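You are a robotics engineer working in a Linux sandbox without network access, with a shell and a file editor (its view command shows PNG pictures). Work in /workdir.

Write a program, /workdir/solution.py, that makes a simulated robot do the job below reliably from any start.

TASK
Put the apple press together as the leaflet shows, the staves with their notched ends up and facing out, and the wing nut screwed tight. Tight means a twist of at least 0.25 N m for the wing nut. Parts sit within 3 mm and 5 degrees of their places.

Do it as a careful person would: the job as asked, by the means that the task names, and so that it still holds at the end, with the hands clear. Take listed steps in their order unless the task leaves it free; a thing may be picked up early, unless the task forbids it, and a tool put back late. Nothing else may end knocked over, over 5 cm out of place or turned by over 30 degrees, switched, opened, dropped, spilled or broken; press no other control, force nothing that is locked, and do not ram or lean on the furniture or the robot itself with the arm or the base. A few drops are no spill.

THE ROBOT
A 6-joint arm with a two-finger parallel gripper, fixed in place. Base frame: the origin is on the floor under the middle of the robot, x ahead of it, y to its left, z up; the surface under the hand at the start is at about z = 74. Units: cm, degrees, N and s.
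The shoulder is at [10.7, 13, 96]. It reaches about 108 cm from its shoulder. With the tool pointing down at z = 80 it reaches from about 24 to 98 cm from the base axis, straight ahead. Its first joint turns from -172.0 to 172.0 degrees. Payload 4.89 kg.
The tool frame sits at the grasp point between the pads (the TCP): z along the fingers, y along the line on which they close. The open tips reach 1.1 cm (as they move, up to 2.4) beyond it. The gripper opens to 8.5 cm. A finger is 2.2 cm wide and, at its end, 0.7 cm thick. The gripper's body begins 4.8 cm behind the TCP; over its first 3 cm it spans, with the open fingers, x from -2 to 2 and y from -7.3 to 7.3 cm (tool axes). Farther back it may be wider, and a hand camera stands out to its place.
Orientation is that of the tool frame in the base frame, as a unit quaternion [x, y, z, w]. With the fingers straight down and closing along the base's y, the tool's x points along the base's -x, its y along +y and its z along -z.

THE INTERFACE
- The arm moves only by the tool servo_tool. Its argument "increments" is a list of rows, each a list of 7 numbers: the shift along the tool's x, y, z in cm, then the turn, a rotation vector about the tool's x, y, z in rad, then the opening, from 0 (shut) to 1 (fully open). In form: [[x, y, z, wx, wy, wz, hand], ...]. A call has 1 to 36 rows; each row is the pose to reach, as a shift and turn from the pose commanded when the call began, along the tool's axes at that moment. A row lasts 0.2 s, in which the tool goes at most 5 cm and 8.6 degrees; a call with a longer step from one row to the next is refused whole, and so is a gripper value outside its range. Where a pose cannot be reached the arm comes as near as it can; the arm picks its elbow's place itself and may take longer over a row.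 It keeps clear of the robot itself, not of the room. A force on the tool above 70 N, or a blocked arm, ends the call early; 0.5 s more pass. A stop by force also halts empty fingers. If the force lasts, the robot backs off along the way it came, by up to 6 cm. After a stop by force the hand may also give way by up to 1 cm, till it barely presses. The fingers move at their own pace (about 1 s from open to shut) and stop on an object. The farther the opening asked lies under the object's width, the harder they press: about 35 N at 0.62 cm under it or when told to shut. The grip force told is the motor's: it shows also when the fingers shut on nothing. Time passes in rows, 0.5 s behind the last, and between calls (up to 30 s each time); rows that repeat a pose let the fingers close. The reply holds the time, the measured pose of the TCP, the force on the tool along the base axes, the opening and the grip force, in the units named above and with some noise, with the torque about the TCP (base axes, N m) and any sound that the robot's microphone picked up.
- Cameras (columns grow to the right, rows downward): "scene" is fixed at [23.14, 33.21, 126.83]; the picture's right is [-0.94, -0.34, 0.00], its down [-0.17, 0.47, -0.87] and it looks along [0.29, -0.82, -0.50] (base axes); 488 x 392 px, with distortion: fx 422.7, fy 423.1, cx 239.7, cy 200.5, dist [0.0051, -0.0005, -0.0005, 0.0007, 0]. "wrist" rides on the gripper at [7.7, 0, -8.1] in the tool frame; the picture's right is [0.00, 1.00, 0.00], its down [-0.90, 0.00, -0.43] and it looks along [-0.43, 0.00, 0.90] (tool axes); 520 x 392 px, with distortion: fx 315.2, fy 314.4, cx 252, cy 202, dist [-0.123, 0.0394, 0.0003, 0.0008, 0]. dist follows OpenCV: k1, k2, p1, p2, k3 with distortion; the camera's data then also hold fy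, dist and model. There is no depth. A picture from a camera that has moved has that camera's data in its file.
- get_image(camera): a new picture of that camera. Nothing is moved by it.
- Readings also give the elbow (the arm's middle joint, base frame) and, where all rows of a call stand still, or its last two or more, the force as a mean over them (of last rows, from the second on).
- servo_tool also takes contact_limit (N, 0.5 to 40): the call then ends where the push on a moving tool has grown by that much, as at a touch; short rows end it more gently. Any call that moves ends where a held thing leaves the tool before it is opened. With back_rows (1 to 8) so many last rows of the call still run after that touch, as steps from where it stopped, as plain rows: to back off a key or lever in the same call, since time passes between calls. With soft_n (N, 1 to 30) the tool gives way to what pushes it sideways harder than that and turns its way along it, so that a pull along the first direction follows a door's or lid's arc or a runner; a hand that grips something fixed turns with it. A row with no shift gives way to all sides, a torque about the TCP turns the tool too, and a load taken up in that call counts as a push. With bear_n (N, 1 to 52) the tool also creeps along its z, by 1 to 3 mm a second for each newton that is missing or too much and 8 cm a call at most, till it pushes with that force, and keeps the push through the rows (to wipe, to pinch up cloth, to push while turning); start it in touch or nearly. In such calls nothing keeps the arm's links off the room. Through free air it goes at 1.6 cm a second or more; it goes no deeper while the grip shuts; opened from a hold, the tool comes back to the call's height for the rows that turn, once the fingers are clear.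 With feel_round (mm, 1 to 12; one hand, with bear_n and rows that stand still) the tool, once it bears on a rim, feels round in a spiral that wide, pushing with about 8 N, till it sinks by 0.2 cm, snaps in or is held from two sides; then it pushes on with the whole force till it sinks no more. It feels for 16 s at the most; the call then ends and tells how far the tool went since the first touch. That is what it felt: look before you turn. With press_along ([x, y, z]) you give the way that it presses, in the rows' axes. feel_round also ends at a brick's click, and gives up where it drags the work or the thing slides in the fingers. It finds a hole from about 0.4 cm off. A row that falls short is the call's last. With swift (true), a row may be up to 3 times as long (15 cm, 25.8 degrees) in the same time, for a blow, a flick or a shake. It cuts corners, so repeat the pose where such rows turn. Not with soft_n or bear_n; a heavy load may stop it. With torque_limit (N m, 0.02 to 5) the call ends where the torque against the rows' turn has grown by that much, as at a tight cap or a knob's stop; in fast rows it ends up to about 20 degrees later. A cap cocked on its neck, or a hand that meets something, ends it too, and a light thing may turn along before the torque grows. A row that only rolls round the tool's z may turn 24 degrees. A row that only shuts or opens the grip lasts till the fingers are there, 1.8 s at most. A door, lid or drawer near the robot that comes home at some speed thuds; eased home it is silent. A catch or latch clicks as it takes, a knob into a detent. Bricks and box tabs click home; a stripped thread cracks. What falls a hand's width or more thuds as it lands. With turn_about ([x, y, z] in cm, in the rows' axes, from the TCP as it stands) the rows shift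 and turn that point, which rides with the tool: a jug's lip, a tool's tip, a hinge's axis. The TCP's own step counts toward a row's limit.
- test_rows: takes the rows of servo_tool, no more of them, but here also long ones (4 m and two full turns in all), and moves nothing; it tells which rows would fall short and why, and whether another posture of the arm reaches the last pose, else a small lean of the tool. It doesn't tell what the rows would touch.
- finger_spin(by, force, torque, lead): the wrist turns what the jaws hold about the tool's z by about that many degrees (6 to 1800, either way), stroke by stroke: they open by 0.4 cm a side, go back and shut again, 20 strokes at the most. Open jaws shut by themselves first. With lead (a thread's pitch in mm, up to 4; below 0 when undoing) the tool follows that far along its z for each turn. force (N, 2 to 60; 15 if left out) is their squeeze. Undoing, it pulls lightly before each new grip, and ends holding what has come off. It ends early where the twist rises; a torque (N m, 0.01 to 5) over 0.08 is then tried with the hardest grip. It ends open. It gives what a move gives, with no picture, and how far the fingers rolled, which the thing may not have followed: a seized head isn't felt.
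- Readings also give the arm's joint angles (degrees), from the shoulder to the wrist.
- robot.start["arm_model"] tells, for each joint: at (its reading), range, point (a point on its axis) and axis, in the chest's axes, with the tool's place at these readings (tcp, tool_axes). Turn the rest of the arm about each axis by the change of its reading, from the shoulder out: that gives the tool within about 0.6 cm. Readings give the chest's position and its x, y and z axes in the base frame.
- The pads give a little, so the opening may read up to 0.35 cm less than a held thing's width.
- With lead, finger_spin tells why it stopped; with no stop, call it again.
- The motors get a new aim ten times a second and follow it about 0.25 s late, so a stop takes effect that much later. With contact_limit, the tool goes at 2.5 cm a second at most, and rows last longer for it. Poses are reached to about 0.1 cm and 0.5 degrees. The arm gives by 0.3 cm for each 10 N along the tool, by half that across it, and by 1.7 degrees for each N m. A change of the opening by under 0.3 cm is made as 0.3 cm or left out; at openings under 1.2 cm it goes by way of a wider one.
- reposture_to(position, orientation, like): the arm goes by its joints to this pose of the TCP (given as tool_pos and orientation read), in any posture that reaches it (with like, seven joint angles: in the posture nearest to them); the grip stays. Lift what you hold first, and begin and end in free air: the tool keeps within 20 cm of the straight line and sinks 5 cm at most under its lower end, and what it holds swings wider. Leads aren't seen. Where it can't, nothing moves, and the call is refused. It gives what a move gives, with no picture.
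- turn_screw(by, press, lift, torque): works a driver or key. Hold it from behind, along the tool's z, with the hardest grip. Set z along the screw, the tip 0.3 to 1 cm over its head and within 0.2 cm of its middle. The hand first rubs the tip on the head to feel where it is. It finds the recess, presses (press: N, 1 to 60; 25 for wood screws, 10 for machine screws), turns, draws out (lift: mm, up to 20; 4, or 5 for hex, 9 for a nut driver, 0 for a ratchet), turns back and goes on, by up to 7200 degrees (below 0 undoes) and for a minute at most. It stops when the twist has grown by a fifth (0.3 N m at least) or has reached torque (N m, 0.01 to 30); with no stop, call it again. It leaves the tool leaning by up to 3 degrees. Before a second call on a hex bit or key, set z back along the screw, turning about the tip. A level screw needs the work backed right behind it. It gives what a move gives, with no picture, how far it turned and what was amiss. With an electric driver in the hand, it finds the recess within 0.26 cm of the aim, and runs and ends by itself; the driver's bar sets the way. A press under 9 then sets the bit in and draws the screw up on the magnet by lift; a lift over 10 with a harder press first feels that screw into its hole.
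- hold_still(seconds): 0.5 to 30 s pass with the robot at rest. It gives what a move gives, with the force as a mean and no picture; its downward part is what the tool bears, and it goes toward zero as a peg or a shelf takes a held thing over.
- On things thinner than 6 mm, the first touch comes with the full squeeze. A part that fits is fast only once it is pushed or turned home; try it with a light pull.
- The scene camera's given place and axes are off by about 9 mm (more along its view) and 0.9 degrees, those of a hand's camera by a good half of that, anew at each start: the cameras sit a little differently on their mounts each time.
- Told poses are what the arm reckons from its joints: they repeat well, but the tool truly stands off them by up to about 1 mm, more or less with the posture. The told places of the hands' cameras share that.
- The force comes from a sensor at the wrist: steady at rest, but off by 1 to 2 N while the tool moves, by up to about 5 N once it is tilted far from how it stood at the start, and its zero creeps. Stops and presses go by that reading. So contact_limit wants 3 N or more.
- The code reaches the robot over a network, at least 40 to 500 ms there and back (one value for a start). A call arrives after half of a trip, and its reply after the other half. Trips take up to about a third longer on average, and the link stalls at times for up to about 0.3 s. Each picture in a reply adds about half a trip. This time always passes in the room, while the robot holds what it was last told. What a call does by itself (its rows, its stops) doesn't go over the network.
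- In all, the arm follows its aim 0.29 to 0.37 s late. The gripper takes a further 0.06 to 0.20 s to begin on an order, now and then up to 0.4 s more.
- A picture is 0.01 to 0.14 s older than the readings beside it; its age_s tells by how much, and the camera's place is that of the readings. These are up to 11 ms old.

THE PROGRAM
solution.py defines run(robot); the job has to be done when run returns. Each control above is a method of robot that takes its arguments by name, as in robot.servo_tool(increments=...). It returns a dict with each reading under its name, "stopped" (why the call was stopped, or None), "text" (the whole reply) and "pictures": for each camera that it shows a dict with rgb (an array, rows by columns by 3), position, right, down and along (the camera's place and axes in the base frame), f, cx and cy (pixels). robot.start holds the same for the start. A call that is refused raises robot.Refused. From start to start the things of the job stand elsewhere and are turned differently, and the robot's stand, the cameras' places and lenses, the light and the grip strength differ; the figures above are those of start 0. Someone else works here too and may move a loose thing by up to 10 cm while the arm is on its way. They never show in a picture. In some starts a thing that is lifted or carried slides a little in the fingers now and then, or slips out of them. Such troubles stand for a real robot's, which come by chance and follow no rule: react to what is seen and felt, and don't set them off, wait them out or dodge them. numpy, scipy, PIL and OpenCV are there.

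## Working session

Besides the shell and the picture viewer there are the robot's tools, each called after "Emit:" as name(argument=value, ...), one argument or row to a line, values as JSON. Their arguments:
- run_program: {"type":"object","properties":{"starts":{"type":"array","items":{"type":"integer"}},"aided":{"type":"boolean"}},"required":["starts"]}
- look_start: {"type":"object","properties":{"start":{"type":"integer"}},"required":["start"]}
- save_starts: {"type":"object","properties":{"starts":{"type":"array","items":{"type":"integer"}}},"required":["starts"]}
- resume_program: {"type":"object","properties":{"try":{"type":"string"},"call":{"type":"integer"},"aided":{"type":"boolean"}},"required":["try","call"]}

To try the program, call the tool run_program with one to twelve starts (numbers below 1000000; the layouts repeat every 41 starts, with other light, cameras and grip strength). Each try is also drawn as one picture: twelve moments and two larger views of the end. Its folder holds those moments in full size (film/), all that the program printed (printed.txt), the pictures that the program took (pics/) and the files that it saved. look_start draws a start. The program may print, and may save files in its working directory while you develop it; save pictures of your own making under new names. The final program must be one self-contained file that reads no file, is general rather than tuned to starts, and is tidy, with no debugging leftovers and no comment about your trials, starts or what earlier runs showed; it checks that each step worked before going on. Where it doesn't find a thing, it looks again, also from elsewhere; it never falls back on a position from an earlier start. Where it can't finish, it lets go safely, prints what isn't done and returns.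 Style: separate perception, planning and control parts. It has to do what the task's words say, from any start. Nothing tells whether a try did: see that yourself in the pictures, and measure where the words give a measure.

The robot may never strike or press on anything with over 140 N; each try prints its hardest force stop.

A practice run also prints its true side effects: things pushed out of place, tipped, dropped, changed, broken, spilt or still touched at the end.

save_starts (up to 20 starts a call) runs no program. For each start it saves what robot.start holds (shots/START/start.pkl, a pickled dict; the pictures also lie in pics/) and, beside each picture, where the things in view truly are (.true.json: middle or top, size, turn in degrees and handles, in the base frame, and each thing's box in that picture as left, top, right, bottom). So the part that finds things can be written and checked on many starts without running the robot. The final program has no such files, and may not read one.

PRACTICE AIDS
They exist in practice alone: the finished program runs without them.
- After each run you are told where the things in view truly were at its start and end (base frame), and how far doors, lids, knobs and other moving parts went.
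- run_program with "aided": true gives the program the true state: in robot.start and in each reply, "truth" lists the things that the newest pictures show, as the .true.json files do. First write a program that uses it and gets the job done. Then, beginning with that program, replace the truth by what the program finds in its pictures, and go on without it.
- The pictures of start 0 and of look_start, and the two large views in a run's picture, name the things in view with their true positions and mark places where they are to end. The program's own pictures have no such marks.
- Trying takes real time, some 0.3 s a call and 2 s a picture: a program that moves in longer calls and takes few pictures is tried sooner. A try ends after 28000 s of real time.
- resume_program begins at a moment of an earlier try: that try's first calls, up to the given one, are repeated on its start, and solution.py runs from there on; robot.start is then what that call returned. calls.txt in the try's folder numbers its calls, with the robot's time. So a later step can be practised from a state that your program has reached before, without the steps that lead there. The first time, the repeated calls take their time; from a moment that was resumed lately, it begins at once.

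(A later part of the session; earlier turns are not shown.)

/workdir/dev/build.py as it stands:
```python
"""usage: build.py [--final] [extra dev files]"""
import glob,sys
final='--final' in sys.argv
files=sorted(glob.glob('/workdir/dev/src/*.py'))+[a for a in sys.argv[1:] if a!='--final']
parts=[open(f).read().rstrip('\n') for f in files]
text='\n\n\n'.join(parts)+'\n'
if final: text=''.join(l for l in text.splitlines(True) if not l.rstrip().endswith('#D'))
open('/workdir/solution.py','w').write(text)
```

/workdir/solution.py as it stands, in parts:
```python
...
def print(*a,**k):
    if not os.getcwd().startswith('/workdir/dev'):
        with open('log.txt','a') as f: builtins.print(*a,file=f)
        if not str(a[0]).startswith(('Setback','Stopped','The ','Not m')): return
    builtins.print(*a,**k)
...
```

```bash
cd /workdir/dev; python3 build.py --final; cp ../solution.py final_3.py; python3 - <<'E'
import ast
s=open('final_3.py').read()
ast.parse(s)
print(len(s.splitlines()), max(len(l) for l in s.splitlines()))
E
grep -n "#D\|keep(\|pickle\|open(" final_3.py | head; cat src/d_find.py
```

```text
2331 120
# =============================================================================
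# Perception: finding things on the table
# =============================================================================

AREA = np.array([(-25.0, -125.0), (130.0, 125.0)])
ROBOT_FOOT = 60.0
LAYERS = np.array([0.4, 1.1, 1.9, 3.2, 5.0, 7.0, 8.8, 10.3])


def aim_of(camera):
    """The point just over the table at which a fixed camera looks."""
    eye, along = np.array(camera["position"]), np.array(camera["along"])
    return eye + along * (TABLE + 6 - eye[2]) / along[2]


def resting(shape, tilt=np.eye(4)):
    """The shape, tilted so, on the table with its middle over the origin."""
    middle, lowest = carry(tilt, shape.middle), carry(tilt, shape.corners)[:, 2].min()
    return shift(-middle[0], -middle[1], TABLE - lowest) @ tilt


class Volume:
    """A grid over a stretch of the table, and where each of its points lies in some pictures."""

    def __init__(self, pictures, low, high, layers=LAYERS, cell=0.5):
        self.low, self.cell, self.layers = np.array(low, float), cell, layers
        self.points = grid(*(np.arange(a, b, cell) for a, b in zip(low, high)), [TABLE])[:, :, 0].astype(np.float32)
        self.views, self.made = [], {}
        for picture in pictures:
            rough = self.points[::8, ::8]
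            inside = np.any([picture.within(picture.project(rough + z * UP), -60) for z in layers[[0, -1]]], 0)
            if inside.any():
                window = tuple(slice(max(8 * index.min() - 8, 0), 8 * index.max() + 8) for index in np.nonzero(inside))
                pixels = np.array([picture.project(self.points[window] + z * UP) for z in layers], np.float32)
                self.views.append((picture, (slice(None), *window), pixels, picture.shows(pixels)))
        self.count = self.votes(lambda picture: np.ones(picture.size[::-1], np.float32))

    def votes(self, map_of):
        """At each point, the sum over the pictures of a map's value."""
        total = np.zeros((len(self.layers), *self.points.shape[:2]), np.float32)
        for picture, window, pixels, shown in self.views:
            total[window] += sample(map_of(picture), pixels) * shown
        return total

    def evidence(self, colour):
        """Near 1 where all pictures show the colour; below zero where they show the bare table."""
        if colour not in self.made:
            votes = self.votes(lambda picture: picture.map(colour))
            if colour != "steel":
                votes -= self.votes(lambda picture: picture.map("empty") * (1 - picture.map(colour)))
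            self.made[colour] = votes / (self.count + 0.3)
        return self.made[colour]

    def candidates(self, shape, rest, headings, count):
        """The likeliest poses of a shape that lies on the table as rest says."""
        evidence = self.evidence(shape.colour)
        span = np.arange(-1, 1.001, 1 / np.ceil((shape.radius + 2) / self.cell))
        span *= self.cell / (span[1] - span[0])
        scores = np.zeros((len(headings), *evidence.shape[1:]), np.float32)
        for score, heading in zip(scores, headings):
            around = carry(inverse(turn("z", heading) @ rest), grid(span, span, TABLE + self.layers))
            distance = shape.distance(around)
            inside = (distance < 0.15) & (distance > -3.0)
            shell = (distance > 0.8) & (distance < 2.0) & inside.any((0, 1))
            for k in np.nonzero(inside.any((0, 1)))[0]:
                score += cv2.filter2D(evidence[k], -1, np.float32(inside[..., k] / inside.sum()))
                score -= cv2.filter2D(evidence[k].clip(0), -1, np.float32(0.7 * shell[..., k] / shell.sum()))
        best, found = scores.max(0), []
        peaks = np.argwhere((best == ndimage.maximum_filter(best, 5)) & (best > 0.08))
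        for i, j in peaks[np.argsort(-best[tuple(peaks.T)])][:count]:
            found.append(flat(*self.points[i, j, :2], headings[scores[:, i, j].argmax()], 0) @ rest)
        return found


def belied(thing, pictures, others, least):
    """Whether the pictures should show the thing well, but have less than a share of its edges in place."""
    good, total = np.sum([Edges(picture, thing, 3, others).agreement(2) for picture in pictures] + [(0, 0)], axis=0)
    log("    support %s %.2f of %d" % (thing.shape.name, good / max(total, 1), total))  #D
    return total > 50 and good < least * total


def in_view(thing, pictures):
    return [picture for picture in pictures if picture.within(picture.project(thing.middle), -40)]


def spun(pose, shape, degrees):
    """The pose turned about the upright through the shape's middle."""
    middle = shift(*carry(pose, shape.middle))
    return middle @ turn("z", degrees) @ inverse(middle) @ pose


def turned_about_middle(shape, axis, degrees):
    return shift(*shape.middle) @ turn(axis, degrees) @ shift(*-shape.middle)


def best_fit(shape, poses, pictures, others=(), reaches=(5, 3, 2), play=STANDING):
    """Fits the shape from each pose; returns the best thing, and the share of its edges that is seen."""
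    fits = []
    for pose in poses:
        thing = Thing(shape, pose)
        showing = in_view(thing, pictures)
        fits.append((thing, fit(thing, showing, play, reaches, others) if showing else 0))
    return max(fits, key=lambda found: found[1], default=(None, 0))


def swung(part, pictures, others):
    """The pose in which the pictures show a part that is free to swing about the spindle."""
    starts = [part.pose @ turn("z", degrees) for degrees in range(0, 180, 12)]
    near, share = best_fit(part.shape, starts[:1], pictures, others, (6, 3, 2), ON_SPINDLE)
    far, better = best_fit(part.shape, starts[1:], pictures, others, (6, 3, 2), ON_SPINDLE)
    log("  swung %s %.2f %.1f  %.2f %.1f" % (part.shape.name, share, off(part.pose, near.pose)[5], better, off(part.pose, far.pose)[5]))  #D
    seen = part if max(share, better) < 0.4 else far if better > share + 0.04 else near
    return part.pose @ turn("z", heading_of(seen.pose) - heading_of(part.pose))


def room_at(points, things):
    """The distance of each point from the nearest of the things; below zero inside one."""
    distances = [thing.shape.distance(carry(inverse(thing.pose), points)) for thing in things]
    return np.min(distances, 0) if things else np.full(points.shape[:-1], 99.0)


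def overlaps(thing, others):
    inner = (thing.shape.corners + thing.shape.middle) / 2
    return room_at(carry(thing.pose, np.r_[inner, thing.shape.middle[None]]), others).min() < -0.1


Look = namedtuple("Look", "headings spins reaches")
ROUND, TWOFOLD, ALL_WAYS = (0,), range(0, 180, 10), range(0, 360, 10)
LOOKS = {
    LEAFLET: Look(range(0, 360, 6), (0, 180), (25, 15, 8, 4, 2)),
    HOLDER: Look(TWOFOLD, (0,), (8, 5, 3, 2)),
    FOLLOWER: Look(ROUND, (0,), (6, 3, 2)),
    BLOCK: Look(TWOFOLD, (0,), (6, 3, 2)),
    HOOP: Look(TWOFOLD, (0, -7, 7, -14, 14), (6, 4, 3, 2)),
    STRAINER: Look(ROUND, (0, 11, 22, 33), (5, 3, 2)),
    COLLAR: Look(ROUND, (0,), (6, 3, 2)),
    NUT: Look(ALL_WAYS, (0, 180), (6, 3, 2)),
    STAVE: Look(TWOFOLD, (0, -20, 20, 180, 160, 200), (6, 4, 3, 2)),
}


def usual_rest(shape):
    return resting(shape, turn("x", 90 * (shape is NUT)))


def find(shape, volume, pictures, others, number=1, least=0.4):
    """Finds up to a number of things of one shape, at rest on the table, that are not among the others."""
    look, found, kept = LOOKS[shape], [], []
    for pose in volume.candidates(shape, usual_rest(shape), look.headings, 2 * number + 3):
        if not overlaps(Thing(shape, pose), others):
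            poses = [spun(pose, shape, degrees) for degrees in look.spins]
            found.append(best_fit(shape, poses, pictures, others, look.reaches))
    for thing, share in sorted(found, key=lambda pair: -pair[1]):
        if share > least and len(kept) < number and not overlaps(thing, [*others, *kept]):
            kept.append(thing)
    return kept


def promise(picture, shape, others):
    """A map: 1 where the shape's colour shows and no known thing explains it, below 0 where the shape can't be."""
    explained, covered = picture.map("hand").copy(), picture.map("hand").copy()
    for thing in others:
        mask = picture.paint(thing.shape, thing.pose)
        alike = thing.shape.colour in (shape.colour, "paper")
        covered = np.maximum(covered, mask)
        explained = np.maximum(explained, mask if alike else mask * (picture.map(thing.shape.colour) > 0.3))
    colour = picture.map(shape.colour)
    if shape.colour == "steel":
        colour = cv2.morphologyEx(colour, cv2.MORPH_CLOSE, np.ones((13, 13), np.uint8))
    else:
        colour = np.where(cv2.dilate(explained, np.ones((5, 5), np.uint8)) > 0, np.minimum(colour, 0), colour)
    possible = np.max([picture.map(shape.colour), colour, covered], 0)
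    away = cv2.distanceTransform(np.uint8(possible < 0.5), cv2.DIST_L2, 3)
    return cv2.blur(colour, (3, 3)) - np.minimum(away / 4, 2)


OTHER_RESTS = {
    STAVE: [turn("y", 90), turn("y", -90), turn("x", 90), turn("x", -90), turn("x", 180)],
    STRAINER: [turn("x", 180)],
    FOLLOWER: [FOLLOWER_ON_SIDE],
    BLOCK: [turn("x", 90), turn("y", 90)],
    NUT: [np.eye(4), turn("x", -90)],
}


def rests_near(thing):
    """The poses in which a thing would be at rest on the table, about where it is and pointing as it does."""
    poses = []
    for rest in [usual_rest(thing.shape), *(resting(thing.shape, tilt) for tilt in OTHER_RESTS.get(thing.shape, ()))]:
        axis = turn("y", -90 * (abs(rest[2, 2]) < 0.7))
        heading = heading_of(thing.pose @ axis) - heading_of(rest @ axis)
        poses += [flat(*thing.middle[:2], heading + half, 0) @ rest for half in (0, 180)]
    return poses


class Hunt:
    """The search for one thing about a point, however it may lie."""

    def __init__(self, shape, pictures, others, point, clutter=()):
        self.shape, self.pictures, self.others, self.area = shape, pictures, others, (point[:2] - 32, point[:2] + 32)
        self.maps = {picture: promise(picture, shape, others) for picture in pictures}
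        skin = np.concatenate([solid.skin(0.8) for solid in shape.solids])
        self.skin = np.random.default_rng(0).permutation(skin)[:80]
        self.volume = Volume(pictures, *self.area, np.arange(0.4, 24, 0.8), 0.8)
        self.cells = self.volume.points + self.volume.layers[:, None, None, None] * UP
        self.room = room_at(self.cells, [*others, *clutter])

    def worth(self, points):
        """How well sets of points cover the promise of the pictures and keep out of other things."""
        index = (points - self.cells[0, 0, 0])[..., [2, 0, 1]].reshape(-1, 3).T / self.volume.cell
        room = ndimage.map_coordinates(self.room, index, order=1, mode="nearest").reshape(points.shape[:-1])
        worth = 4 * (room + 0.35).clip(-1, 0)
        for picture, values in self.maps.items():
            pixels = picture.project(points)
            worth += sample(values, pixels) * picture.within(pixels) / len(self.maps)
        return worth.mean(-1)

    def swarm(self):
        """Poses of any tilt that have much worth, found by trial from the cells where the promise is greatest."""
        random, skin = np.random.default_rng(0), self.skin - self.shape.middle
        votes = self.volume.votes(self.maps.get) * (self.room > 0.2)
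        seeds = self.cells[votes > max(1.2, 0.6 * votes.max())]
        if not len(seeds):
            return []

        def rated(turns, middles):
            points = skin @ turns.swapaxes(-1, -2) + middles[..., None, :]
            lift = np.clip(TABLE - points[..., 2].min(-1), 0, None)[..., None] * UP
            return self.worth(points + lift[..., None, :]), turns, middles + lift

        turns = Rotation.from_quat(random.normal(size=(8000, 4))).as_matrix()
        anchors = np.einsum("ijk,ik->ij", turns, random.choice(skin, len(turns)))
        worth, turns, middles = rated(turns, random.choice(seeds, len(turns)) - anchors)
        best = np.argsort(-worth)[:40]
        turns, middles = turns[best], middles[best]
        for size in np.geomspace(1.0, 0.1, 24):
            steps = size * random.normal(size=(40, 24, 6)) * (np.arange(24) > 0)[:, None]
            nudges = Rotation.from_rotvec(0.3 * steps[..., 3:].reshape(-1, 3)).as_matrix().reshape(40, 24, 3, 3)
            tried = rated(nudges @ turns[:, None], middles[:, None] + 0.7 * steps[..., :3])
            worth, turns, middles = (values[np.arange(40), tried[0].argmax(1)] for values in tried)
        poses = []
        for k in np.argsort(-worth):
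            pose = frame(turns[k], middles[k]) @ shift(*-self.shape.middle)
            if not any(gap(pose, other)[0] < 1.5 and gap(pose, other)[1] < 25 for other in poses):
                poses.append(pose)
        return poses[:5]

    def fits(self, poses, play):
        """The fits from these poses that the pictures bear out and that rest on something, with their marks."""
        found = []
        for pose in poses:
            thing, share = best_fit(self.shape, [pose], self.pictures, self.others, (6, 4, 3, 2), play)
            points = carry(thing.pose, 0.9 * self.skin + 0.1 * self.shape.middle)
            worth, room = self.worth(points), np.minimum(room_at(points, self.others), points[:, 2] - TABLE)
            if share > 0.4 and worth > 0.08 and -0.7 < room.min() < 0.9:
                thing.note = "%.2f %.2f %.2f" % (share, worth, room.min())  #D
                thing.play = play
                found.append((share + 0.2 * worth + 0.03 * thing.pose[2, 2] + 0.05 * (play is STANDING), thing))
        return sorted(found, key=lambda pair: -pair[0])

    def result(self, guesses=()):
        """The thing, or None if it is not there."""
        shape, look = self.shape, LOOKS[self.shape]
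        usual = Volume(self.pictures, *self.area).candidates(shape, usual_rest(shape), look.headings, 12)
        usual = [pose for pose in usual if not overlaps(Thing(shape, pose), self.others)][:2]
        usual = [spun(pose, shape, degrees) for pose in usual for degrees in look.spins]
        tilted = [*guesses, *self.swarm()]
        flips = [turned_about_middle(shape, axis, angle) for axis, angle in zip("xxyz", (0, 180, 180, 180))]
        nudges = [turned_about_middle(shape, axis, angle) for axis in "xyz" for angle in (-30, -12, 12, 30)]
        free = self.fits(usual + [pose @ flip for pose in tilted for flip in flips], ANY_WAY)
        leads = [thing for _, thing in free[:1]] + [Thing(shape, pose) for pose in tilted[:2]]
        lying = self.fits(usual + [pose for lead in leads for pose in rests_near(lead)], STANDING)
        for changes in (nudges, flips, nudges):
            if free and not (lying and lying[0][0] > 1.0):
                free += self.fits([free[0][1].pose @ change for change in changes], ANY_WAY)
                free.sort(key=lambda pair: -pair[0])
        thing = max(lying + free, key=lambda pair: pair[0], default=(0, None))[1]
        if thing:  #D
            log("  hunt %s %.2f" % (shape.name, max(m for m, _ in lying + free)), thing.middle, "down", thing.pose[2, :3], "free" * (thing.play is ANY_WAY), thing.note)  #D
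        if thing and (thing.play is ANY_WAY or lean_of(thing.pose @ inverse(usual_rest(shape))) > 5):
            thing.askew = self.pictures
        return thing


FAST = np.array([0.08, 0.06, 0.08, 0.01, 0.01, 0.01])
SLACK = np.array([0.3, 0.06, 0.3, 0.01, 0.08, 0.01])


class Load(Thing):
    """A part between the fingers; its pose is in the tool's frame."""

    def __init__(self, shape, pose, width):
        super().__init__(shape, pose)
        self.width = width

    def turn_round(self, picture, others):
        """Turns a stave that is held by its head round, if that is what the picture shows; returns whether it is."""
        other = self.pose @ shift(STAVE_HEAD) @ turn("z", 180) @ shift(-STAVE_HEAD)
        shares = [fit(Thing(STAVE, pose), [picture], FAST, (3, 2), others, held=True) for pose in (self.pose, other)]
        if shares[1] > max(shares[0] + 0.1, 0.35):
            self.pose = other
        return self.pose is other

    def follow(self, picture, others, doubt=1.0):
        """Follows the part if it has slid down or swung between the pads; returns the share of it that is seen.

        The fit is less exact than the pose known from the grasp, so a change has to be clear, by the doubt.
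        """
        down = -picture.tool[2, :3] * [1, 0, 1]

        def sight(depth, angle, play, reaches):
            seen = Thing(self.shape, shift(*depth * down) @ turn("y", angle) @ self.pose)
            return fit(seen, [picture], play, reaches, others, held=True, pivot=inverse(self.pose)[:3, 3]), seen

        options = [(sight(0, 0, FAST, (3, 2))[0], self.pose)]
        for depth in np.arange(0.2, 1.7, 0.2):
            share, seen = sight(depth, 0, FAST, (4, 2))
            options.append((share - 0.05 * doubt, shift(*((seen.middle - self.middle) @ down) * down) @ self.pose))
        for depth, angle in itertools.product((0, 0.5), (0, -5, 5, -12, 12)):
            share, seen = sight(depth, angle, SLACK, (6, 3, 2))
            options.append((share - 0.15 * doubt, seen.pose))
        share, pose = max(options, key=lambda option: option[0])
        log("  held %.2f %.2f %.2f" % (options[0][0], max(o[0] for o in options[1:9]), max(o[0] for o in options[9:])), loc(self.pose, pose))  #D
        self.pose = pose
        overlay("%04d_held" % picture.time, picture, [], [self], others)  #D
        return share


def table_in(pictures):
    """The upright prism over the table's top."""
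    volume = Volume(pictures, *AREA, layers=np.ones(1), cell=2.0)
    bare = volume.votes(lambda picture: cv2.blur(picture.map("table"), (5, 5)))[0] > 0.6
    patches = ndimage.label(ndimage.binary_opening(bare, np.ones((3, 3))))[0]
    top = volume.points[patches == np.bincount(patches[patches > 0], minlength=2).argmax()]
    return Solid(np.r_[top - 50 * UP, top + 50 * UP])


class Clutter:
    """Whatever else stands on the table or behind it: the space that no picture shows as empty or as a known thing."""

    def __init__(self, pictures, known, table):
        self.cell, heights = 2.0, np.arange(1.0, 40, 2.0)
        volume = Volume(pictures, *AREA, layers=heights, cell=self.cell)

        def unexplained(picture):
            mask = picture.map("empty").copy()
            for thing in known:
                picture.paint(thing.shape, thing.pose, mask)
            return 1 - cv2.dilate(cv2.blur(mask, (3, 3)), np.ones((7, 7), np.uint8))

        empty = volume.votes(lambda picture: cv2.blur(picture.map("empty"), (7, 7))) > 0.8
        foot = (volume.votes(unexplained)[0] > 0.6) & ~empty[0]
        reach = np.linalg.norm(volume.points[..., :2], axis=2, keepdims=True).clip(1)
        nearer = volume.points * (1 - 12 * np.array([1, 1, 0]) / reach)
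        foot &= (np.minimum(table.distance(volume.points), table.distance(nearer)) < -1) & (reach[..., 0] > ROBOT_FOOT)
        filled = ndimage.binary_opening(foot, np.ones((2, 2))) & ~np.logical_or.accumulate(empty, 0)
        filled[0, 0, 0] = True
        self.field = (ndimage.distance_transform_edt(~filled) - 1) * self.cell
        self.origin = np.array([TABLE + heights[0], *AREA[0]])

    def distance(self, points):
        index = (points[..., [2, 0, 1]] - self.origin) / self.cell
        above = np.maximum(index[..., 0] - len(self.field) + 1, 0) * self.cell
        found = ndimage.map_coordinates(self.field, index.reshape(-1, 3).T, order=1, mode="nearest")
        return found.reshape(above.shape) + above
```

```bash
cd /workdir; cat dev/src/g_job.py
```

```text
# =============================================================================
# The job
# =============================================================================

STEPS = [STRAINER, *[STAVE] * 8, HOOP, FOLLOWER, BLOCK, COLLAR, NUT]
SEATS = {STRAINER: FLOOR, HOOP: FLOOR + STAVE_SHOULDER, FOLLOWER: 5.4, BLOCK: 14.6, COLLAR: 17.0, NUT: THREAD_START}
NUT_SEAT = 18.2
TIGHT = 0.42
TRIES, SEARCHES = 20, 3

# The offsets at which a part is tried in its place; each LOOK begins with a new picture.
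LOOK = np.zeros((1, 3))
PROBES = np.r_[LOOK, LOOK, circle(0.18, count=4)[[1, 3, 0, 2]], LOOK, circle(0.33, count=8)[[2, 6, 1, 5, 3, 7, 0, 4]]]

# From where to look at a point: degrees round from the robot's side, and degrees below level.
SIDES = ((-65, 62), (65, 62), (160, 75), (0, 45))
BASE_SIDES = ((-95, 70), (0, 50), (95, 70))
SEARCH_SIDES = ((-40, 55), (40, 55), (-130, 72), (120, 72))


class Bench:
    """What stands where on the table, and the looking that keeps this true."""

    def __init__(self, arm):
        self.arm, self.base, self.table = arm, None, None
        self.mounted, self.loose, self.scenery, self.clutter = [], [], [], []

    def things(self, without=None):
        known = [self.base, *self.mounted, *self.loose, *self.scenery]
        return [thing for thing in known if thing and thing is not without]

    def obstacles(self, without=None):
        return self.things(without) + self.clutter

    def missing(self):
        """The shape of each part that is not accounted for."""
        known = [thing.shape for thing in [*self.mounted, *self.loose, self.arm.load] if thing]
        return [shape for k, shape in enumerate(STEPS) if STEPS[:k].count(shape) >= known.count(shape)]

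    def places(self, shape):
        """The poses on the press that a part of this shape can be put to."""
        if shape is NUT:
            return raised(self.base.pose, SEATS[NUT]) @ spins(30)[:6]
        if shape is not STAVE:
            return [raised(self.base.pose, SEATS[shape]) @ turn("z", 90)]
        pockets = self.base.pose @ spins(45) @ shift(STAVE_MIDDLE, 0, FLOOR)
        pockets = np.array([pose for pose in pockets if all(gap(pose, part.pose)[0] > 1 for part in self.mounted)])
        room = np.min([shape_cloud(STAVE).distance(raised(pockets, height), self.loose) for height in (0, 8)], 0)
        return pockets[room > 0.3] if (room > 0.3).any() else pockets

    def built_up(self, shape):
        """The fixed things, with the press as it will stand by the time the last part of a shape is taken."""
        last = len(STEPS) - 1 - STEPS[::-1].index(shape)
        later = [Thing(kind, place) for kind in set(STEPS[len(self.mounted):last]) for place in self.places(kind)]
        return [self.base, *self.mounted, *later, *self.scenery, *self.clutter]

    def travel(self, goal, opening=None):
        """Takes the hand to a pose by a free route; returns whether there was one."""
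        arm = self.arm
        opening = None if arm.load else opening
        task = arm.aim, goal, max(arm.opening, opening or 0), self.obstacles()
        for path in itertools.islice(carries(*task, arm.load, self.table) if arm.load else routes(*task), 5):
            log("NOTE path refused", arm.robot.test_rows(increments=arm.rows(path[np.unique(np.linspace(0, len(path) - 1, 30).astype(int))]))["text"][:300]) if arm.load and not arm.can_follow(path) else 0  #D
            if arm.can_follow(path):
                arm.jaws = opening or arm.jaws
                arm.fly(path)
                return True
        return False

    def look_at(self, point, distance, side, dip):
        for view in views_near(point, distance, bearing(point) + side, dip, self.obstacles(), self.arm.load)[:8]:
            if self.travel(view, WIDEST):
                return [self.arm.picture()]
        return []

    def look_round(self, point, distance, sides=SIDES):
        point = np.r_[point[:2], TABLE + 3]
        return [picture for side, dip in sides for picture in self.look_at(point, distance, side, dip)]

    def survey(self, middle):
        """Looks over the whole table about a bearing, and finds all things; returns whether the base is among them."""
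        arm, pictures = self.arm, []
        arm.glide(aloft(arm.aim, 114), 4)
        for side in (0, 45, -45):
            pictures += [arm.picture() for view in survey_views(middle + side) if self.travel(view, WIDEST)]
            arm.eye.learn_told(pictures)
            arm.eye.balance(pictures)
            if self.meet_base(pictures):
                break
        else:
            return False
        volume = Volume(pictures, *AREA)
        self.scenery += find(HOLDER, volume, pictures, self.things())
        for shape in LOOKS:
            if shape in STEPS:
                self.loose += find(shape, volume, pictures, self.things(), STEPS.count(shape))
        self.table = table_in(pictures)
        self.search(self.base.middle)
        self.clutter = [Thing(Clutter(pictures, self.things(), self.table), np.eye(4))]
        return True

    def meet_base(self, pictures):
        """Finds the base, adds close pictures of it, and by them finds how the camera sits on the hand."""
        volume = Volume(pictures, *AREA, cell=1.0)
        for pose in volume.candidates(BASE, resting(BASE), ALL_WAYS, 2):
            self.base, self.arm.eye.mount = Thing(BASE, pose), self.arm.eye.told
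            fit(self.base, in_view(self.base, pictures), reaches=(14, 10, 6, 4, 3), calibrate=True)
            self.scenery = find(LEAFLET, volume, pictures, [self.base], least=0.2)
            centre = carry(self.base.pose, 5 * UP)
            close = [picture for side, dip in BASE_SIDES for picture in self.look_at(centre, 33, side, dip)]
            pictures[:0] = close
            if self.calibrate(pictures, close) > 0.5:
                return True
        return False

    def calibrate(self, pictures, close):
        """Fits the base and the camera's mount, from farther afield if need be; returns the share seen in place."""
        for reaches in ((12, 8, 5, 3), (20, 14, 8, 5, 3), (32, 20, 12, 8, 5, 3), (20, 12, 8, 5, 3)):
            fit(self.base, in_view(self.base, pictures), reaches=reaches, calibrate=True)
            self.base = best_fit(BASE, self.base.pose @ spins(45), close, reaches=(3, 2))[0]
            share = fit(self.base, in_view(self.base, pictures), reaches=(3, 2, 2), calibrate=True)
            log("base %.2f" % share)  #D
            if share > 0.8:
                break
        return share

    def follow_base(self):
        """Finds the base again; what is mounted goes with it."""
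        pictures, base = self.look_round(self.base.pose[:3, 3], 40), self.base
        volume = Volume(pictures, base.middle[:2] - 30, base.middle[:2] + 30)
        starts = [base.pose]
        for pose in volume.candidates(BASE, resting(BASE), ALL_WAYS, 1):
            starts += list(best_fit(BASE, [pose], pictures, reaches=(10, 6, 3))[0].pose @ spins(45))
        seen = best_fit(BASE, starts, pictures, self.scenery, (6, 3, 2))[0]
        for _ in range(2):
            change = seen.pose @ inverse(base.pose)
            for thing in [base, *self.mounted]:
                thing.pose = change @ thing.pose
            fit(seen, pictures or [self.arm.picture()], reaches=(3, 2), others=self.things(base))
        log("  base again", base.pose[:2, 3], heading_of(base.pose))  #D
        return pictures

    def take_stock(self, point, pictures):
        """Strikes off the parts that the pictures don't show where they were, and hunts for all missing ones."""
        near = [part for part in self.loose if np.linalg.norm((part.middle - point)[:2]) < 28]
        gone = [part for part in near if belied(part, pictures, self.things(part), 0.45)]
        self.loose = [part for part in self.loose if part not in gone]
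        for shape in self.missing() if pictures else ():
            keep("hunt", shape, pictures, self.things(), point)  #D
            part = Hunt(shape, pictures, self.things(), point, self.clutter).result(self.places(shape))
            if part and part.askew:
                closer = self.look_round(part.middle, 28 + max(part.middle[2] - TABLE - 3, 0))
                keep("hunt", shape, closer + pictures, self.things(), part.middle)  #D
                part = Hunt(shape, closer + pictures, self.things(), part.middle, self.clutter).result([part.pose])
                part = None if not closer or part and belied(part, closer, self.things(), 0.4) else part
            if part and self.table.distance(part.middle) < 0:
                log("  found", shape.name, true_near(part))  #D
                (self.mounted if self.in_place(part) else self.loose).append(part)

    def in_place(self, part):
        """Whether a part whose turn it is sits in a place on the press."""
        if part.shape is NUT or part.shape is not STEPS[len(self.mounted)]:
            return False
        gaps = [gap(place @ like_turn(part.shape, place, part.pose), part.pose) for place in self.places(part.shape)]
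        return any(distance < 0.25 and angle < 3 for distance, angle in gaps)

    def review(self, point):
        """Brings the knowledge of things about a point up to date."""
        if np.linalg.norm((point - self.base.middle)[:2]) < 18:
            self.take_stock(point, self.follow_base())
        else:
            self.take_stock(point, self.look_round(point, 42))

    def search(self, point, shapes=STEPS):
        """Looks about a point in ever wider rings, for as long as a part of these shapes is missing."""
        for spot in point + np.r_[np.zeros((1, 3)), circle(28, count=6), circle(56, count=12)]:
            if set(self.missing()) & set(shapes) and self.table.distance(spot) < 0:
                self.take_stock(spot, self.look_round(spot, 48, SEARCH_SIDES))

    def confirm(self, part, pictures):
        """Whether the last picture shows the part about where it was; all of them then refine its pose."""
        look, others, shape = LOOKS[part.shape], self.things(part), part.shape
        if part.askew:
            seen = best_fit(shape, [part.pose], part.askew + pictures, others, (3, 2), part.play)[0]
            share = 1 - belied(seen, pictures[-1:], others, 0.35)
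        else:
            poses = [spun(part.pose, shape, degrees) for degrees in look.spins]
            seen, share = best_fit(shape, poses, pictures[-1:], others, look.reaches)
            if len(pictures) > 1 and np.linalg.norm(seen.middle - part.middle) < 0.5:
                seen = best_fit(shape, [part.pose, seen.pose], pictures, others, (3, 2))[0]
        log("  confirm %.2f" % share, off(part.pose, seen.pose))  #D
        if share > 0.42:
            part.pose = seen.pose
        else:  #D
            overlay("%04d_lost" % self.arm.reading["t"], pictures[-1], [seen], others=others)  #D
        return share > 0.42

    def sight_base(self, picture):
        """The change of pose that takes the base to where the picture shows it."""
        seen, others = Thing(BASE, self.base.pose), self.things(self.base)
        fit(seen, [picture], UNMOVED, others=others)
        log("  base", off(self.base.pose, seen.pose)[[0, 1, 5]])  #D
        overlay("%04d_base" % picture.time, picture, [seen], others=others)  #D
        if gap(seen.pose, self.base.pose)[0] > 0.4 or belied(seen, [picture], others, 0.25):
            raise Setback("the base is not where it was", self.base.middle)
        return seen.pose @ inverse(self.base.pose)

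    def astray(self):
        """Looks at the press; returns the mounted parts that have swung about the spindle, and those not seen."""
        pictures = self.look_round(self.base.pose[:3, 3], 45, SIDES[:2])
        lengthwise = [part for part in self.mounted if part.shape in (HOOP, BLOCK)]
        for part in lengthwise:
            part.pose = swung(part, pictures, self.things(part))
        angles = [wrap(heading_of(part.pose) - heading_of(self.places(part.shape)[0]), 180) for part in lengthwise]
        return ([part for part, angle in zip(lengthwise, angles) if abs(angle) > 2.5],
                [part for part in self.mounted if belied(part, pictures, self.things(part), 0.15)])


class Job:
    """The steps of the leaflet, each tried again until it is seen and felt to have worked."""

    def __init__(self, robot):
        self.robot, self.arm = robot, Arm(robot)
        self.bench = Bench(self.arm)
        self.move, self.shunned, self.doubts, self.twist = None, [], [], 0.0

    def planner(self, shape):
        return Planner(shape, self.bench.places(shape), self.bench.obstacles(), self.bench.table, self.shunned)

    def options(self, parts, foresight):
        """Yields the moves that could come next, the most urgent first.

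        With foresight, parts that the growing press would cut off are fetched nearer.  Then comes the best
        move for one of the parts whose turn it is, and last the moves that clear their neighbours away.
        """
        for part in self.bench.loose if foresight else ():
            if cut_off(part, self.bench.built_up(part.shape)):
                log("NOTE cut off", part.shape.name)  #D
                yield from ((part, move) for move in self.planner(part.shape).shift_aside(part))
        part, move = self.planner(parts[0].shape).fetch(parts)
        if np.isfinite(move.cost):
            yield part, move
        for part, other in itertools.product(parts, self.bench.loose):
            if other not in parts and shape_cloud(part.shape).distance(part.pose[None], [other])[0] < FAR:
                yield from ((other, move) for move in self.planner(other.shape).shift_aside(other))

    def choose(self, parts, foresight):
        """The next part to take and a move for it that has a free route, or None."""
        bench = self.bench
        for _ in range(6):
            part, move = next(self.options(parts, foresight), (None, None))
            if not part:
                break
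            log(part.shape.name, part.middle, "cost %.1f" % move.cost, move.final, "lean %.0f" % (180 - lean_of(part.pose @ move.hold)))  #D
            start = raised(part.pose, 2.5) @ move.hold
            goal = raised(move.target, self.height_over(part.shape, move)) @ move.hold
            held = Thing(part.shape, inverse(move.hold))
            if next(routes(start, goal, move.grasp.width, bench.obstacles(part), held), None) is not None:
                return part, move
            self.shunned += [part.pose @ move.hold, move.target @ move.hold]
        return None

    def nudge(self, parts):
        """Slides one of the parts, none of which can be gripped where it lies, to where it has more room."""
        arm, bench = self.arm, self.bench
        arm.set_jaws(0)
        for part in parts:
            for start, end in itertools.islice(pushes(part, bench.obstacles(part), bench.table), 4):
                if bench.travel(start @ shift(z=-STAND_OFF)):
                    log("NOTE nudge", part.shape.name, part.middle, (end - start)[:3, 3], start[:3, 2])  #D
< truncated lines 271-281 >
...se 2.0

    def approach(self, part, move):
        """Brings the open hand round a part, looking twice on the way; returns the move as it is then."""
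        arm, planned, pictures = self.arm, part.pose @ move.hold, []
        for back in (4.0, 0.0):
            pictures.append(arm.picture())
            if not self.bench.confirm(part, pictures):
                self.bench.loose.remove(part)
                raise Setback(f"the {part.shape.name} is not where it was", part.middle)
            move = adapted(move, part, planned)
            goal = part.pose @ move.hold
            if gap(planned, goal)[0] > 1.0 or gap(planned, goal)[1] > 10:
                raise Setback(f"the {part.shape.name} stands otherwise than was thought")
            if arm.feel_toward(goal @ shift(z=-back), 0.5, 6) and gap(arm.pose, goal)[0] > 0.35:
                raise Setback(f"the hand met something on its way to the {part.shape.name}", part.middle)
        return move

    def take(self, part, move):
        """Grips a part and lifts it."""
        arm, planned, jaws = self.arm, part.pose @ move.hold, jaws_round(move.grasp, True)
        clear = planned @ shift(z=-STAND_OFF)
        if not self.bench.travel(clear, jaws):
            self.shunned.append(planned)
            raise Setback(f"found no way to the {part.shape.name}")
        try:
            move = self.approach(part, move)
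            slack = to_twist(inverse(arm.pose) @ part.pose @ move.hold) * [1, 0, 1, 0, 1, 0]
            arm.set_jaws(0)
            say(arm, "shut")  #D
            if abs(arm.opening - move.grasp.width) > 0.5:
                arm.set_jaws(jaws)
                raise Setback(f"the fingers did not close squarely on the {part.shape.name}", part.middle)
        except Setback:
            self.shunned.append(planned)
            arm.glide(clear)
            raise
        self.bench.loose.remove(part)
        self.move, arm.load = move, Load(part.shape, from_twist(slack) @ inverse(move.hold), arm.opening)
        sabotage(self, "lift")  #D
        arm.glide(raised(arm.aim, 2.5), 1.0)

    def bring(self, move, doubt):
        """Carries the load to just above its target, looking at both; returns the tool's pose for the target."""
        arm, bench, load = self.arm, self.bench, self.arm.load
        height = self.height_over(load.shape, move)
        if not bench.travel(raised(move.target, height) @ inverse(load.pose)):
            self.shunned.append(move.target @ move.hold)
            raise Setback(f"found no way to carry the {load.shape.name}")
        sabotage(self, "over")  #D
        picture = arm.picture()
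        keep("held", load.shape, [picture], bench.things(), load.pose)  #D
        if move.final and load.shape is STAVE and load.turn_round(picture, bench.things()):
            self.move = move._replace(hold=inverse(load.pose))
            raise Setback("the stave was taken the wrong way round")
        share = load.follow(picture, bench.things(), doubt)
        if not move.final:
            return move.target @ inverse(load.pose)
        if share < 0.2:
            raise Setback(f"the {load.shape.name} is not in the fingers as it was taken")
        change = bench.sight_base(picture)
        if height > move.entry + 2:
            arm.glide(raised(move.target, move.entry + 1.5) @ inverse(load.pose))
            change = bench.sight_base(arm.picture())
        return change @ move.target @ inverse(load.pose)

    def lower(self, goal, entry, pushes=4):
        """Lowers the load by touch toward a goal, a little harder after each stop; returns how far short it ends."""
        arm, stops = self.arm, 0
        arm.line_up(raised(goal, entry + 0.6), arm.load.pose[:3, 3])
        short, unloaded = entry + 0.6, arm.reading["contact_force"][2]
        while stops < pushes and short > -1.2:
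            if short > entry - 0.5 > 0.3:
                stopped = arm.feel_toward(raised(arm.aim, entry - 0.8 - short), 0.2, 4 + 3 * stops)
            elif short > 1.2:
                stopped = arm.feel_toward(raised(arm.aim, 0.6 - short), 0.5, 7 + 2 * stops)
            else:
                stopped = arm.feel_toward(raised(arm.aim, -1.5 - short), 0.2, 5 + 2 * stops)
            short, stops = arm.pose[2, 3] - goal[2, 3], stops + stopped
            say(arm, "down %s" % loc(goal @ arm.load.pose, arm.pose @ arm.load.pose))  #D
            if stopped and short < 0.3 or arm.reading["contact_force"][2] > unloaded + 12:
                break
        return short

    def seat(self, move):
        """Lowers the load into its place; where it lands on a rim, looks again and feels round for the way in."""
        arm, name = self.arm, self.arm.load.shape.name
        for k, offset in enumerate(PROBES):
            if not offset.any():
                goal = self.bring(move, float(k == 0))
            short = self.lower(shift(*move.target[:3, :3] @ offset) @ goal, move.entry, 2 if offset.any() else 4)
            log("   seat %d short %.2f" % (k, short), "err", (inverse(flat(0, 0, heading_of(goal), 0))[:3, :3] @ off(goal @ arm.load.pose, arm.pose @ arm.load.pose)[:3])[:2])  #D
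            if -1.0 < short < min(0.55 * move.entry, 0.8):
                return
            arm.glide(raised(arm.pose, move.entry + 0.8 - short), 1.0)
        self.shunned.append(move.target @ move.hold)
        raise Setback(f"the {name} would not go into its place", self.bench.base.middle)

    def release(self, move):
        """Lets go of the load and draws the hand back; returns the part."""
        arm = self.arm
        part, arm.load = Thing(arm.load.shape, move.target), None
        (self.bench.mounted if move.final else self.bench.loose).append(part)
        arm.set_jaws(jaws_round(move.grasp, False))
        arm.glide(arm.aim @ shift(z=-STAND_OFF))
        return part

    def put_down(self, move):
        """Sets the load down on the table."""
        self.lower(self.bring(move, 1), move.entry)
        part = self.release(move)
        if lean_of(part.pose) > 1:
            self.bench.loose.remove(part)
            self.bench.review(part.middle)

    def put_on(self, move):
        """Puts the load on the press, and looks whether it stays there."""
        arm, bench = self.arm, self.bench
        self.seat(move)
        part = self.release(move)
        picture = arm.picture()
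        overlay("%04d_left" % picture.time, picture, [part], others=bench.things(part))  #D
        if belied(part, [picture], bench.things(part), 0.2):
            bench.mounted.remove(part)
            bench.review(part.middle)
            if part.shape in bench.missing():
                bench.mounted.append(part)

    def square_up(self):
        """Turns the hoop and the block back to their places, if they have swung about the spindle."""
        arm, bench = self.arm, self.bench
        for _ in range(4):
            ways = [(part, *way) for part in bench.astray()[0] for way in self.planner(part.shape).swing_back(part)]
            if not ways:
                return
            part, grasp, path = ways[0]
            if bench.travel(path[0] @ shift(z=-STAND_OFF), jaws_round(grasp, True)):
                if not arm.feel_toward(path[0], 0.5, 6):
                    arm.set_jaws(0)
                    say(arm, "NOTE swing %s" % part.shape.name)  #D
                    arm.follow(path[1:], contact_limit=10)
                    say(arm, "swung")  #D
                    part.pose = arm.pose @ inverse(path[0]) @ part.pose
                    arm.set_jaws(jaws_round(grasp, False))
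                arm.glide(arm.aim @ shift(z=-STAND_OFF))

    def screw_on(self, move):
        """Sets the nut on the spindle and turns it, stroke by stroke, until it is tight."""
        arm, bench = self.arm, self.bench
        targets = move.target @ spins(10)
        roll = joints_for(targets @ inverse(arm.load.pose))[:, 5]
        self.seat(move._replace(target=targets[np.nan_to_num(np.abs(roll + 155), nan=360).argmin()]))
        turned, stroke, tight = 0, 250, False
        for _ in range(30):
            start = arm.pose
            stopped = arm.roll(stroke, bear_n=4, soft_n=2, torque_limit=0.2)
            turned += wrap(heading_of(start) - heading_of(arm.pose) - stroke / 2) + stroke / 2
            say(arm, "turn %.0f %s %s" % (turned, off(start, arm.pose)[:3], arm.reading["wrist_torque"]))  #D
            if arm.load:
                top = arm.pose[2, 3] + PITCH * turned / 360
                self.try_thread(turned if stopped else 0)
            if stopped and (tight := self.tighten()):
                break
            depth, stroke = min(0.15 + PITCH * turned / 360, THREAD_START - NUT_SEAT), 180
            self.regrip((start[:2, 3] + arm.pose[:2, 3]) / 2, top - depth)
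        arm.set_jaws(NUT_SPAN + 1.4)
        arm.glide(raised(arm.aim, STAND_OFF))
        if not tight:
            raise Setback("the wing nut does not get tight", bench.base.middle)
        log("   tight after", turned)  #D
        if abs(0.15 + PITCH * turned / 360 - (THREAD_START - NUT_SEAT)) > 0.3:
            self.doubts.append("The wing nut got tight at another height than that of its seat.")
        bench.mounted.append(Thing(NUT, flat(*bench.base.pose[:2, 3], heading_of(arm.pose) + 90, TABLE + NUT_SEAT)))

    def try_thread(self, bound_after):
        """Pulls lightly at the nut, which is no load any more if the thread holds it.

        A nut that bound after so many degrees of its first stroke sits cocked, and is first turned back.
        """
        arm = self.arm
        if bound_after:
            arm.roll(-bound_after - 20, soft_n=2)
        seated = arm.pose
        if not arm.feel_toward(raised(seated, 0.9), 0.1, 8):
            raise Setback("the wing nut did not take the thread")
        say(arm, "pull %s" % off(seated, arm.pose))  #D
        arm.load = None
        arm.glide(seated)

    def regrip(self, centre, height):
        """Lets go of the nut and takes it again half a turn back, if the wrist has room for that."""
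        arm = self.arm
        upright = flat(*centre, heading_of(arm.pose), height) @ turn("x", 180)
        back = 180 if arm.reading["joint angles"][-1] > 15 else 0
        arm.set_jaws(NUT_SPAN + 1.4)
        arm.fly([upright @ turn("z", -angle) for angle in range(0, back + 1, 20)])
        arm.set_jaws(0)

    def tighten(self):
        """Turns on in small steps; returns whether the twist has become enough."""
        for _ in range(10):
            self.arm.roll(3)
            log("   twist", self.arm.reading["wrist_torque"])  #D
            self.twist = self.arm.reading["wrist_torque"][2]
            if self.twist > TIGHT:
                return True
        return False

    def empty_hand(self):
        """Sets a load that could not be mounted down on a free spot, if there is a way to one."""
        load = self.arm.load
        for move in self.planner(load.shape).set_aside(self.move):
            if self.bench.travel(raised(move.target, self.height_over(load.shape, move)) @ inverse(load.pose)):
                return self.put_down(move)
        self.bench.review(self.put_straight_down())

    def put_straight_down(self):
        """Sets the load on whatever is under it; returns where that is."""
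        arm = self.arm
        arm.feel_toward(raised(arm.aim, TABLE - arm.aim[2, 3]), 0.5, 6)
        part = self.release(self.move._replace(target=arm.pose @ arm.load.pose, final=False))
        self.bench.loose.remove(part)
        return part.middle

    def advance(self, shape, foresight):
        """Makes the next move toward mounting a part of a shape."""
        if self.arm.load:
            self.empty_hand()
        parts = [part for part in self.bench.loose if part.shape is shape]
        if not parts:
            raise Lost(f"the {shape.name} is nowhere to be seen", self.bench.base.middle)
        choice = self.choose(parts, foresight)
        if not choice:
            self.nudge(parts)
            return
        if shape is NUT and choice[1].final:
            self.square_up()
        self.take(*choice)
        if not self.move.final:
            self.put_down(self.move)
        elif shape is NUT:
            self.screw_on(self.move)
        else:
            self.put_on(self.move)

    def mount(self, shape):
        """Gets one more part of a shape onto the press; returns whether it is there."""
        bench, count, where, searches = self.bench, len(self.bench.mounted), None, 0
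        self.shunned = []
        for attempt in range(TRIES):
            try:
                if where is not None:
                    point, where = where, None
                    bench.review(point)
                    bench.search(point, [shape])
                if len(bench.mounted) == count:
                    self.advance(shape, attempt < 3)
            except Setback as setback:
                print(f"Setback: {setback}")
                where, searches = setback.where, searches + isinstance(setback, Lost)
                say(self.arm, "at %s" % self.arm.pose[:3, 3])  #D
            if len(bench.mounted) > count or searches == SEARCHES:
                break
        return len(bench.mounted) > count

    def assemble(self):
        """Does the steps in their order, as far as they can be done."""
        bench = self.bench
        if bench.base:  #D
            bench.survey = lambda middle: True  #D
        if not bench.survey(bearing(aim_of(self.robot.start["pictures"]["scene"]))):
            raise Setback("the base of the press was not found")
        while len(bench.mounted) < len(STEPS):
            shape = STEPS[len(bench.mounted)]
            save_state(self)  #D
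            if not self.mount(shape):
                raise Setback(f"the {shape.name} could not be mounted")

    def finish(self):
        """Leaves the hand empty and clear of the press, and looks at the result."""
        bench = self.bench
        for let_go in (self.empty_hand, self.put_straight_down):
            try:
                if self.arm.load:
                    let_go()
            except Setback as setback:
                print(f"Setback: {setback}")
        if bench.mounted:
            self.doubts += [f"The {part.shape.name} is not seen in its place." for part in sum(bench.astray(), [])]

    def report(self):
        left = ", ".join(shape.name for shape in STEPS[len(self.bench.mounted):])
        lines = self.doubts + ([f"Not mounted: {left}."] if left else [])
        return "\n".join(lines) or f"The press is put together; its wing nut is tight at {self.twist:.2f} N m."


def run(robot):
    robot = Counted(robot)  #D
    job = Job(robot)
    resume(job)  #D
    for stage in (job.assemble, job.finish):
        try:
            stage()
        except Exception as error:  # whatever ends the work, the hand is still to be emptied and drawn back
            print(f"Stopped: {error}")
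            __import__("traceback").print_exc(file=__import__("sys").stdout)  #D
    print(job.report())
```

```bash
cd /workdir; for n in 2 36; do echo "=== $n"; ls runs/066_start$n | tr '\n' ' ' | cut -c1-900; echo; tail -60 runs/066_start$n/log.txt | cut -c1-200; done
```

```text
=== 2
0138_base.jpg 0138_held.jpg 0162_left.jpg 0193_base.jpg 0193_held.jpg 0195_base.jpg 0208_base.jpg 0208_held.jpg 0210_base.jpg 0231_left.jpg 0343_base.jpg 0343_held.jpg 0346_base.jpg 0354_left.jpg 0468_base.jpg 0468_held.jpg 0470_base.jpg 0480_base.jpg 0480_held.jpg 0482_base.jpg 0518_base.jpg 0518_held.jpg 0520_base.jpg 0549_left.jpg 0651_base.jpg 0651_held.jpg 0653_base.jpg 0666_left.jpg 0689_base.jpg 0689_held.jpg 0691_base.jpg 0703_left.jpg 0814_held.jpg 0844_base.jpg 0844_held.jpg 0847_base.jpg 0861_left.jpg 0886_held.jpg 0965_base.jpg 0965_held.jpg 0967_base.jpg 0980_base.jpg 0980_held.jpg 0983_base.jpg 1005_left.jpg 1059_held.jpg 1155_held.jpg 1183_base.jpg 1183_held.jpg 1185_base.jpg 1194_left.jpg 1293_base.jpg 1293_held.jpg 1310_left.jpg 1376_base.jpg 1376_held.jpg 1393_left.jpg calls.txt film film.png held_0138_2.pkl held_0193_3.pkl held_0208_4.pkl held_0343_7.pkl held_0468_10.p

   down [ 0.02 -0.   13.66  0.08 -0.18  0.2 ] t 1381.6  [0.6, 1.7, -1.3] 3.01 
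   down [ 0.08  0.01  0.67  0.08 -0.18  0.2 ] t 1388.4  [-0.2, 1.5, -1.2] 3.01 
   down [ 0.06 -0.01  0.01  0.08 -0.18  0.2 ] t 1390.3 STOP [0.3, 0.6, -0.6] 3.01 
   seat 0 short 0.01 err [ 0.02 -0.06]
    support follower 0.90 of 89
STATE 764 t 1393.6
block [58.75 10.37 75.17] cost 0.6 True lean 0
  confirm 0.95 [-0.14  0.19 -0.   -0.   -0.   -1.67]
  confirm 0.96 [-0.02  0.01 -0.   -0.    0.    0.03]
   shut t 1409.0  [1.1, 0.7, 0.2] 4.2 
SABOTAGE block [ 71.82  13.1  102.15]
Setback: the block slipped out of the fingers
   at [ 71.82  13.1  102.15] t 1416.6 SABOTAGE [-0.2, -0.3, -0.9] 0.0 
    support wing nut 0.97 of 200
    support wing nut 0.98 of 193
    support collar 0.99 of 101
    support collar 0.99 of 116
    support wing nut 0.96 of 142
    support wing nut 0.97 of 191
    support wing nut 0.98 of 105
Setback: the block is nowhere to be seen
   at [ 95.46 -18.24 105.1 ] t 1702.2  [0.6, 1.2, -0.3] 8.5 
  base again [82.37 -2.53] -134.89058632509602
    support wing nut 0.96 of 163
    support wing nut 0.96 of 191
    support collar 0.97 of 116
    support wing nut 0.98 of 158
    support wing nut 0.97 of 193
    support collar 1.00 of 120
  hunt block 0.70 [71.19 19.32 80.74] down [ 0.53 -0.51 -0.68] free 0.65 0.34 0.62
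    support collar 1.00 of 114
  hunt block 0.59 [69.69 13.92 79.82] down [-0.52 -0.12  0.84] free 0.46 0.54 0.60
Setback: the block is nowhere to be seen
   at [ 85.09 -46.84 105.12] t 2033.1  [0.1, 1.7, -0.1] 8.5 
  base again [82.36 -2.51] -134.7592892422178
    support wing nut 0.97 of 167
    support wing nut 0.97 of 192
    support collar 1.00 of 116
    support wing nut 0.98 of 159
    support wing nut 0.98 of 193
    support collar 1.00 of 120
  hunt block 0.59 [71.74 18.3  79.88] down [0.55 0.51 0.66] free 0.49 0.37 -0.43
    support collar 0.99 of 114
  hunt block 0.57 [70.06 15.95 79.77] down [ 0.48 -0.19  0.85] free 0.44 0.55 0.11
Setback: the block is nowhere to be seen
   at [ 85.14 -46.78 105.03] t 2363.8  [0.8, 1.8, -0.1] 8.5 
Stopped: the block could not be mounted
  swung hoop 0.67 -0.2  0.52 170.8
    support strainer 0.00 of 0
    support stave 0.51 of 80
    support stave 0.57 of 82
    support stave 0.45 of 102
    support stave 0.46 of 113
    support stave 0.78 of 87
    support stave 0.43 of 112
    support stave 0.47 of 101
    support stave 0.42 of 120
    support hoop 0.75 of 400
    support follower 0.93 of 104
Not mounted: block, collar, wing nut.
=== 36
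0139_base.jpg 0139_held.jpg 0156_left.jpg 0239_base.jpg 0239_held.jpg 0241_base.jpg 0251_left.jpg 0277_base.jpg 0277_held.jpg 0279_base.jpg 0292_left.jpg 0317_base.jpg 0317_held.jpg 0319_base.jpg 0328_left.jpg 0352_base.jpg 0352_held.jpg 0354_base.jpg 0366_left.jpg 0465_base.jpg 0465_held.jpg 0467_base.jpg 0478_left.jpg 0500_base.jpg 0500_held.jpg 0502_base.jpg 0514_left.jpg 0579_base.jpg 0579_held.jpg 0581_base.jpg 0593_left.jpg 0620_held.jpg calls.txt film film.png held_0139_2.pkl held_0239_4.pkl held_0277_5.pkl held_0317_6.pkl held_0352_7.pkl held_0465_10.pkl held_0500_11.pkl held_0579_13.pkl held_0620_14.pkl hunt_0113_1.pkl hunt_0207_3.pkl hunt_0408_8.pkl hunt_0436_9.pkl hunt_0551_12.pkl hunt_0672_15.pkl hunt_0701_16.pkl hunt_0737_17.pkl hunt_0763_18.pkl hunt_0791_19.pkl hunt_0825_20.pkl hunt_0861_21.pkl hunt_0895_22.pkl hunt_0929_23.pkl hunt_0948_24.pkl hunt_0959_25.pkl hunt_0976_26

    support block 0.99 of 232
    support collar 1.00 of 114
    support follower 0.99 of 359
    support wing nut 1.00 of 203
    support wing nut 0.99 of 191
    support follower 0.98 of 339
    support hoop 0.93 of 983
    support follower 0.98 of 282
Setback: the stave is nowhere to be seen
   at [ 12.15 -84.1  105.08] t 1053.0  [-0.9, -0.1, -0.1] 8.46 
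  base again [ 37.95 -59.59] -47.04821897179904
  hunt stave 0.52 [ 44.   -51.58  75.96] down [-0.56 -0.82 -0.09] free 0.46 0.32 -0.62
    support block 0.90 of 260
    support collar 1.00 of 114
    support wing nut 0.99 of 170
    support block 0.99 of 178
  hunt stave 0.56 [ 44.08 -51.25  76.65] down [-0.33 -0.94  0.04] free 0.46 0.48 -0.16
    support follower 0.99 of 343
    support hoop 0.97 of 725
  hunt stave 0.60 [  19.98 -121.18   79.31] down [-0.22 -0.59  0.77] free 0.51 0.30 0.59
    support wing nut 0.96 of 198
    support block 0.86 of 212
    support collar 1.00 of 114
    support wing nut 0.98 of 188
  hunt stave 0.68 [ 44.66 -46.82  78.6 ] down [ 0.57  0.13 -0.81] free 0.62 0.44 0.29
    support hoop 0.96 of 922
    support follower 0.99 of 278
    support hoop 0.95 of 484
Setback: the stave is nowhere to be seen
   at [  3.21 -85.04 105.1 ] t 1548.0  [-0.1, 0.6, 0.4] 8.46 
  base again [ 37.95 -59.6 ] -46.986168772339305
  hunt stave 0.52 [ 44.02 -51.57  75.88] down [-0.55 -0.83 -0.1 ] free 0.46 0.32 -0.60
    support block 0.92 of 260
    support collar 1.00 of 114
    support wing nut 0.99 of 170
    support block 1.00 of 178
  hunt stave 0.55 [ 44.08 -51.26  76.69] down [-0.35 -0.94  0.04] free 0.46 0.47 -0.17
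    support follower 0.99 of 343
    support hoop 0.97 of 726
    support wing nut 0.98 of 198
    support block 0.87 of 213
    support collar 1.00 of 114
    support wing nut 0.98 of 188
  hunt stave 0.67 [ 44.65 -46.72  78.69] down [ 0.57  0.14 -0.81] free 0.60 0.46 0.40
    support hoop 0.97 of 923
    support follower 0.98 of 278
    support hoop 0.96 of 484
  hunt stave 0.68 [  15.52 -128.43   77.68] down [-0.47 -0.69 -0.55] free 0.53 0.80 0.01
Setback: the stave is nowhere to be seen
   at [  13.53 -101.58   91.03] t 2023.4  [-0.1, 0.1, 0.6] 8.46 
Stopped: the stave could not be mounted
    support strainer 1.00 of 142
    support stave 0.56 of 112
    support stave 0.65 of 152
    support stave 0.74 of 162
    support stave 0.62 of 134
    support stave 0.67 of 149
    support stave 0.60 of 133
    support stave 0.51 of 151
Not mounted: stave, hoop, follower, block, collar, wing nut.
```

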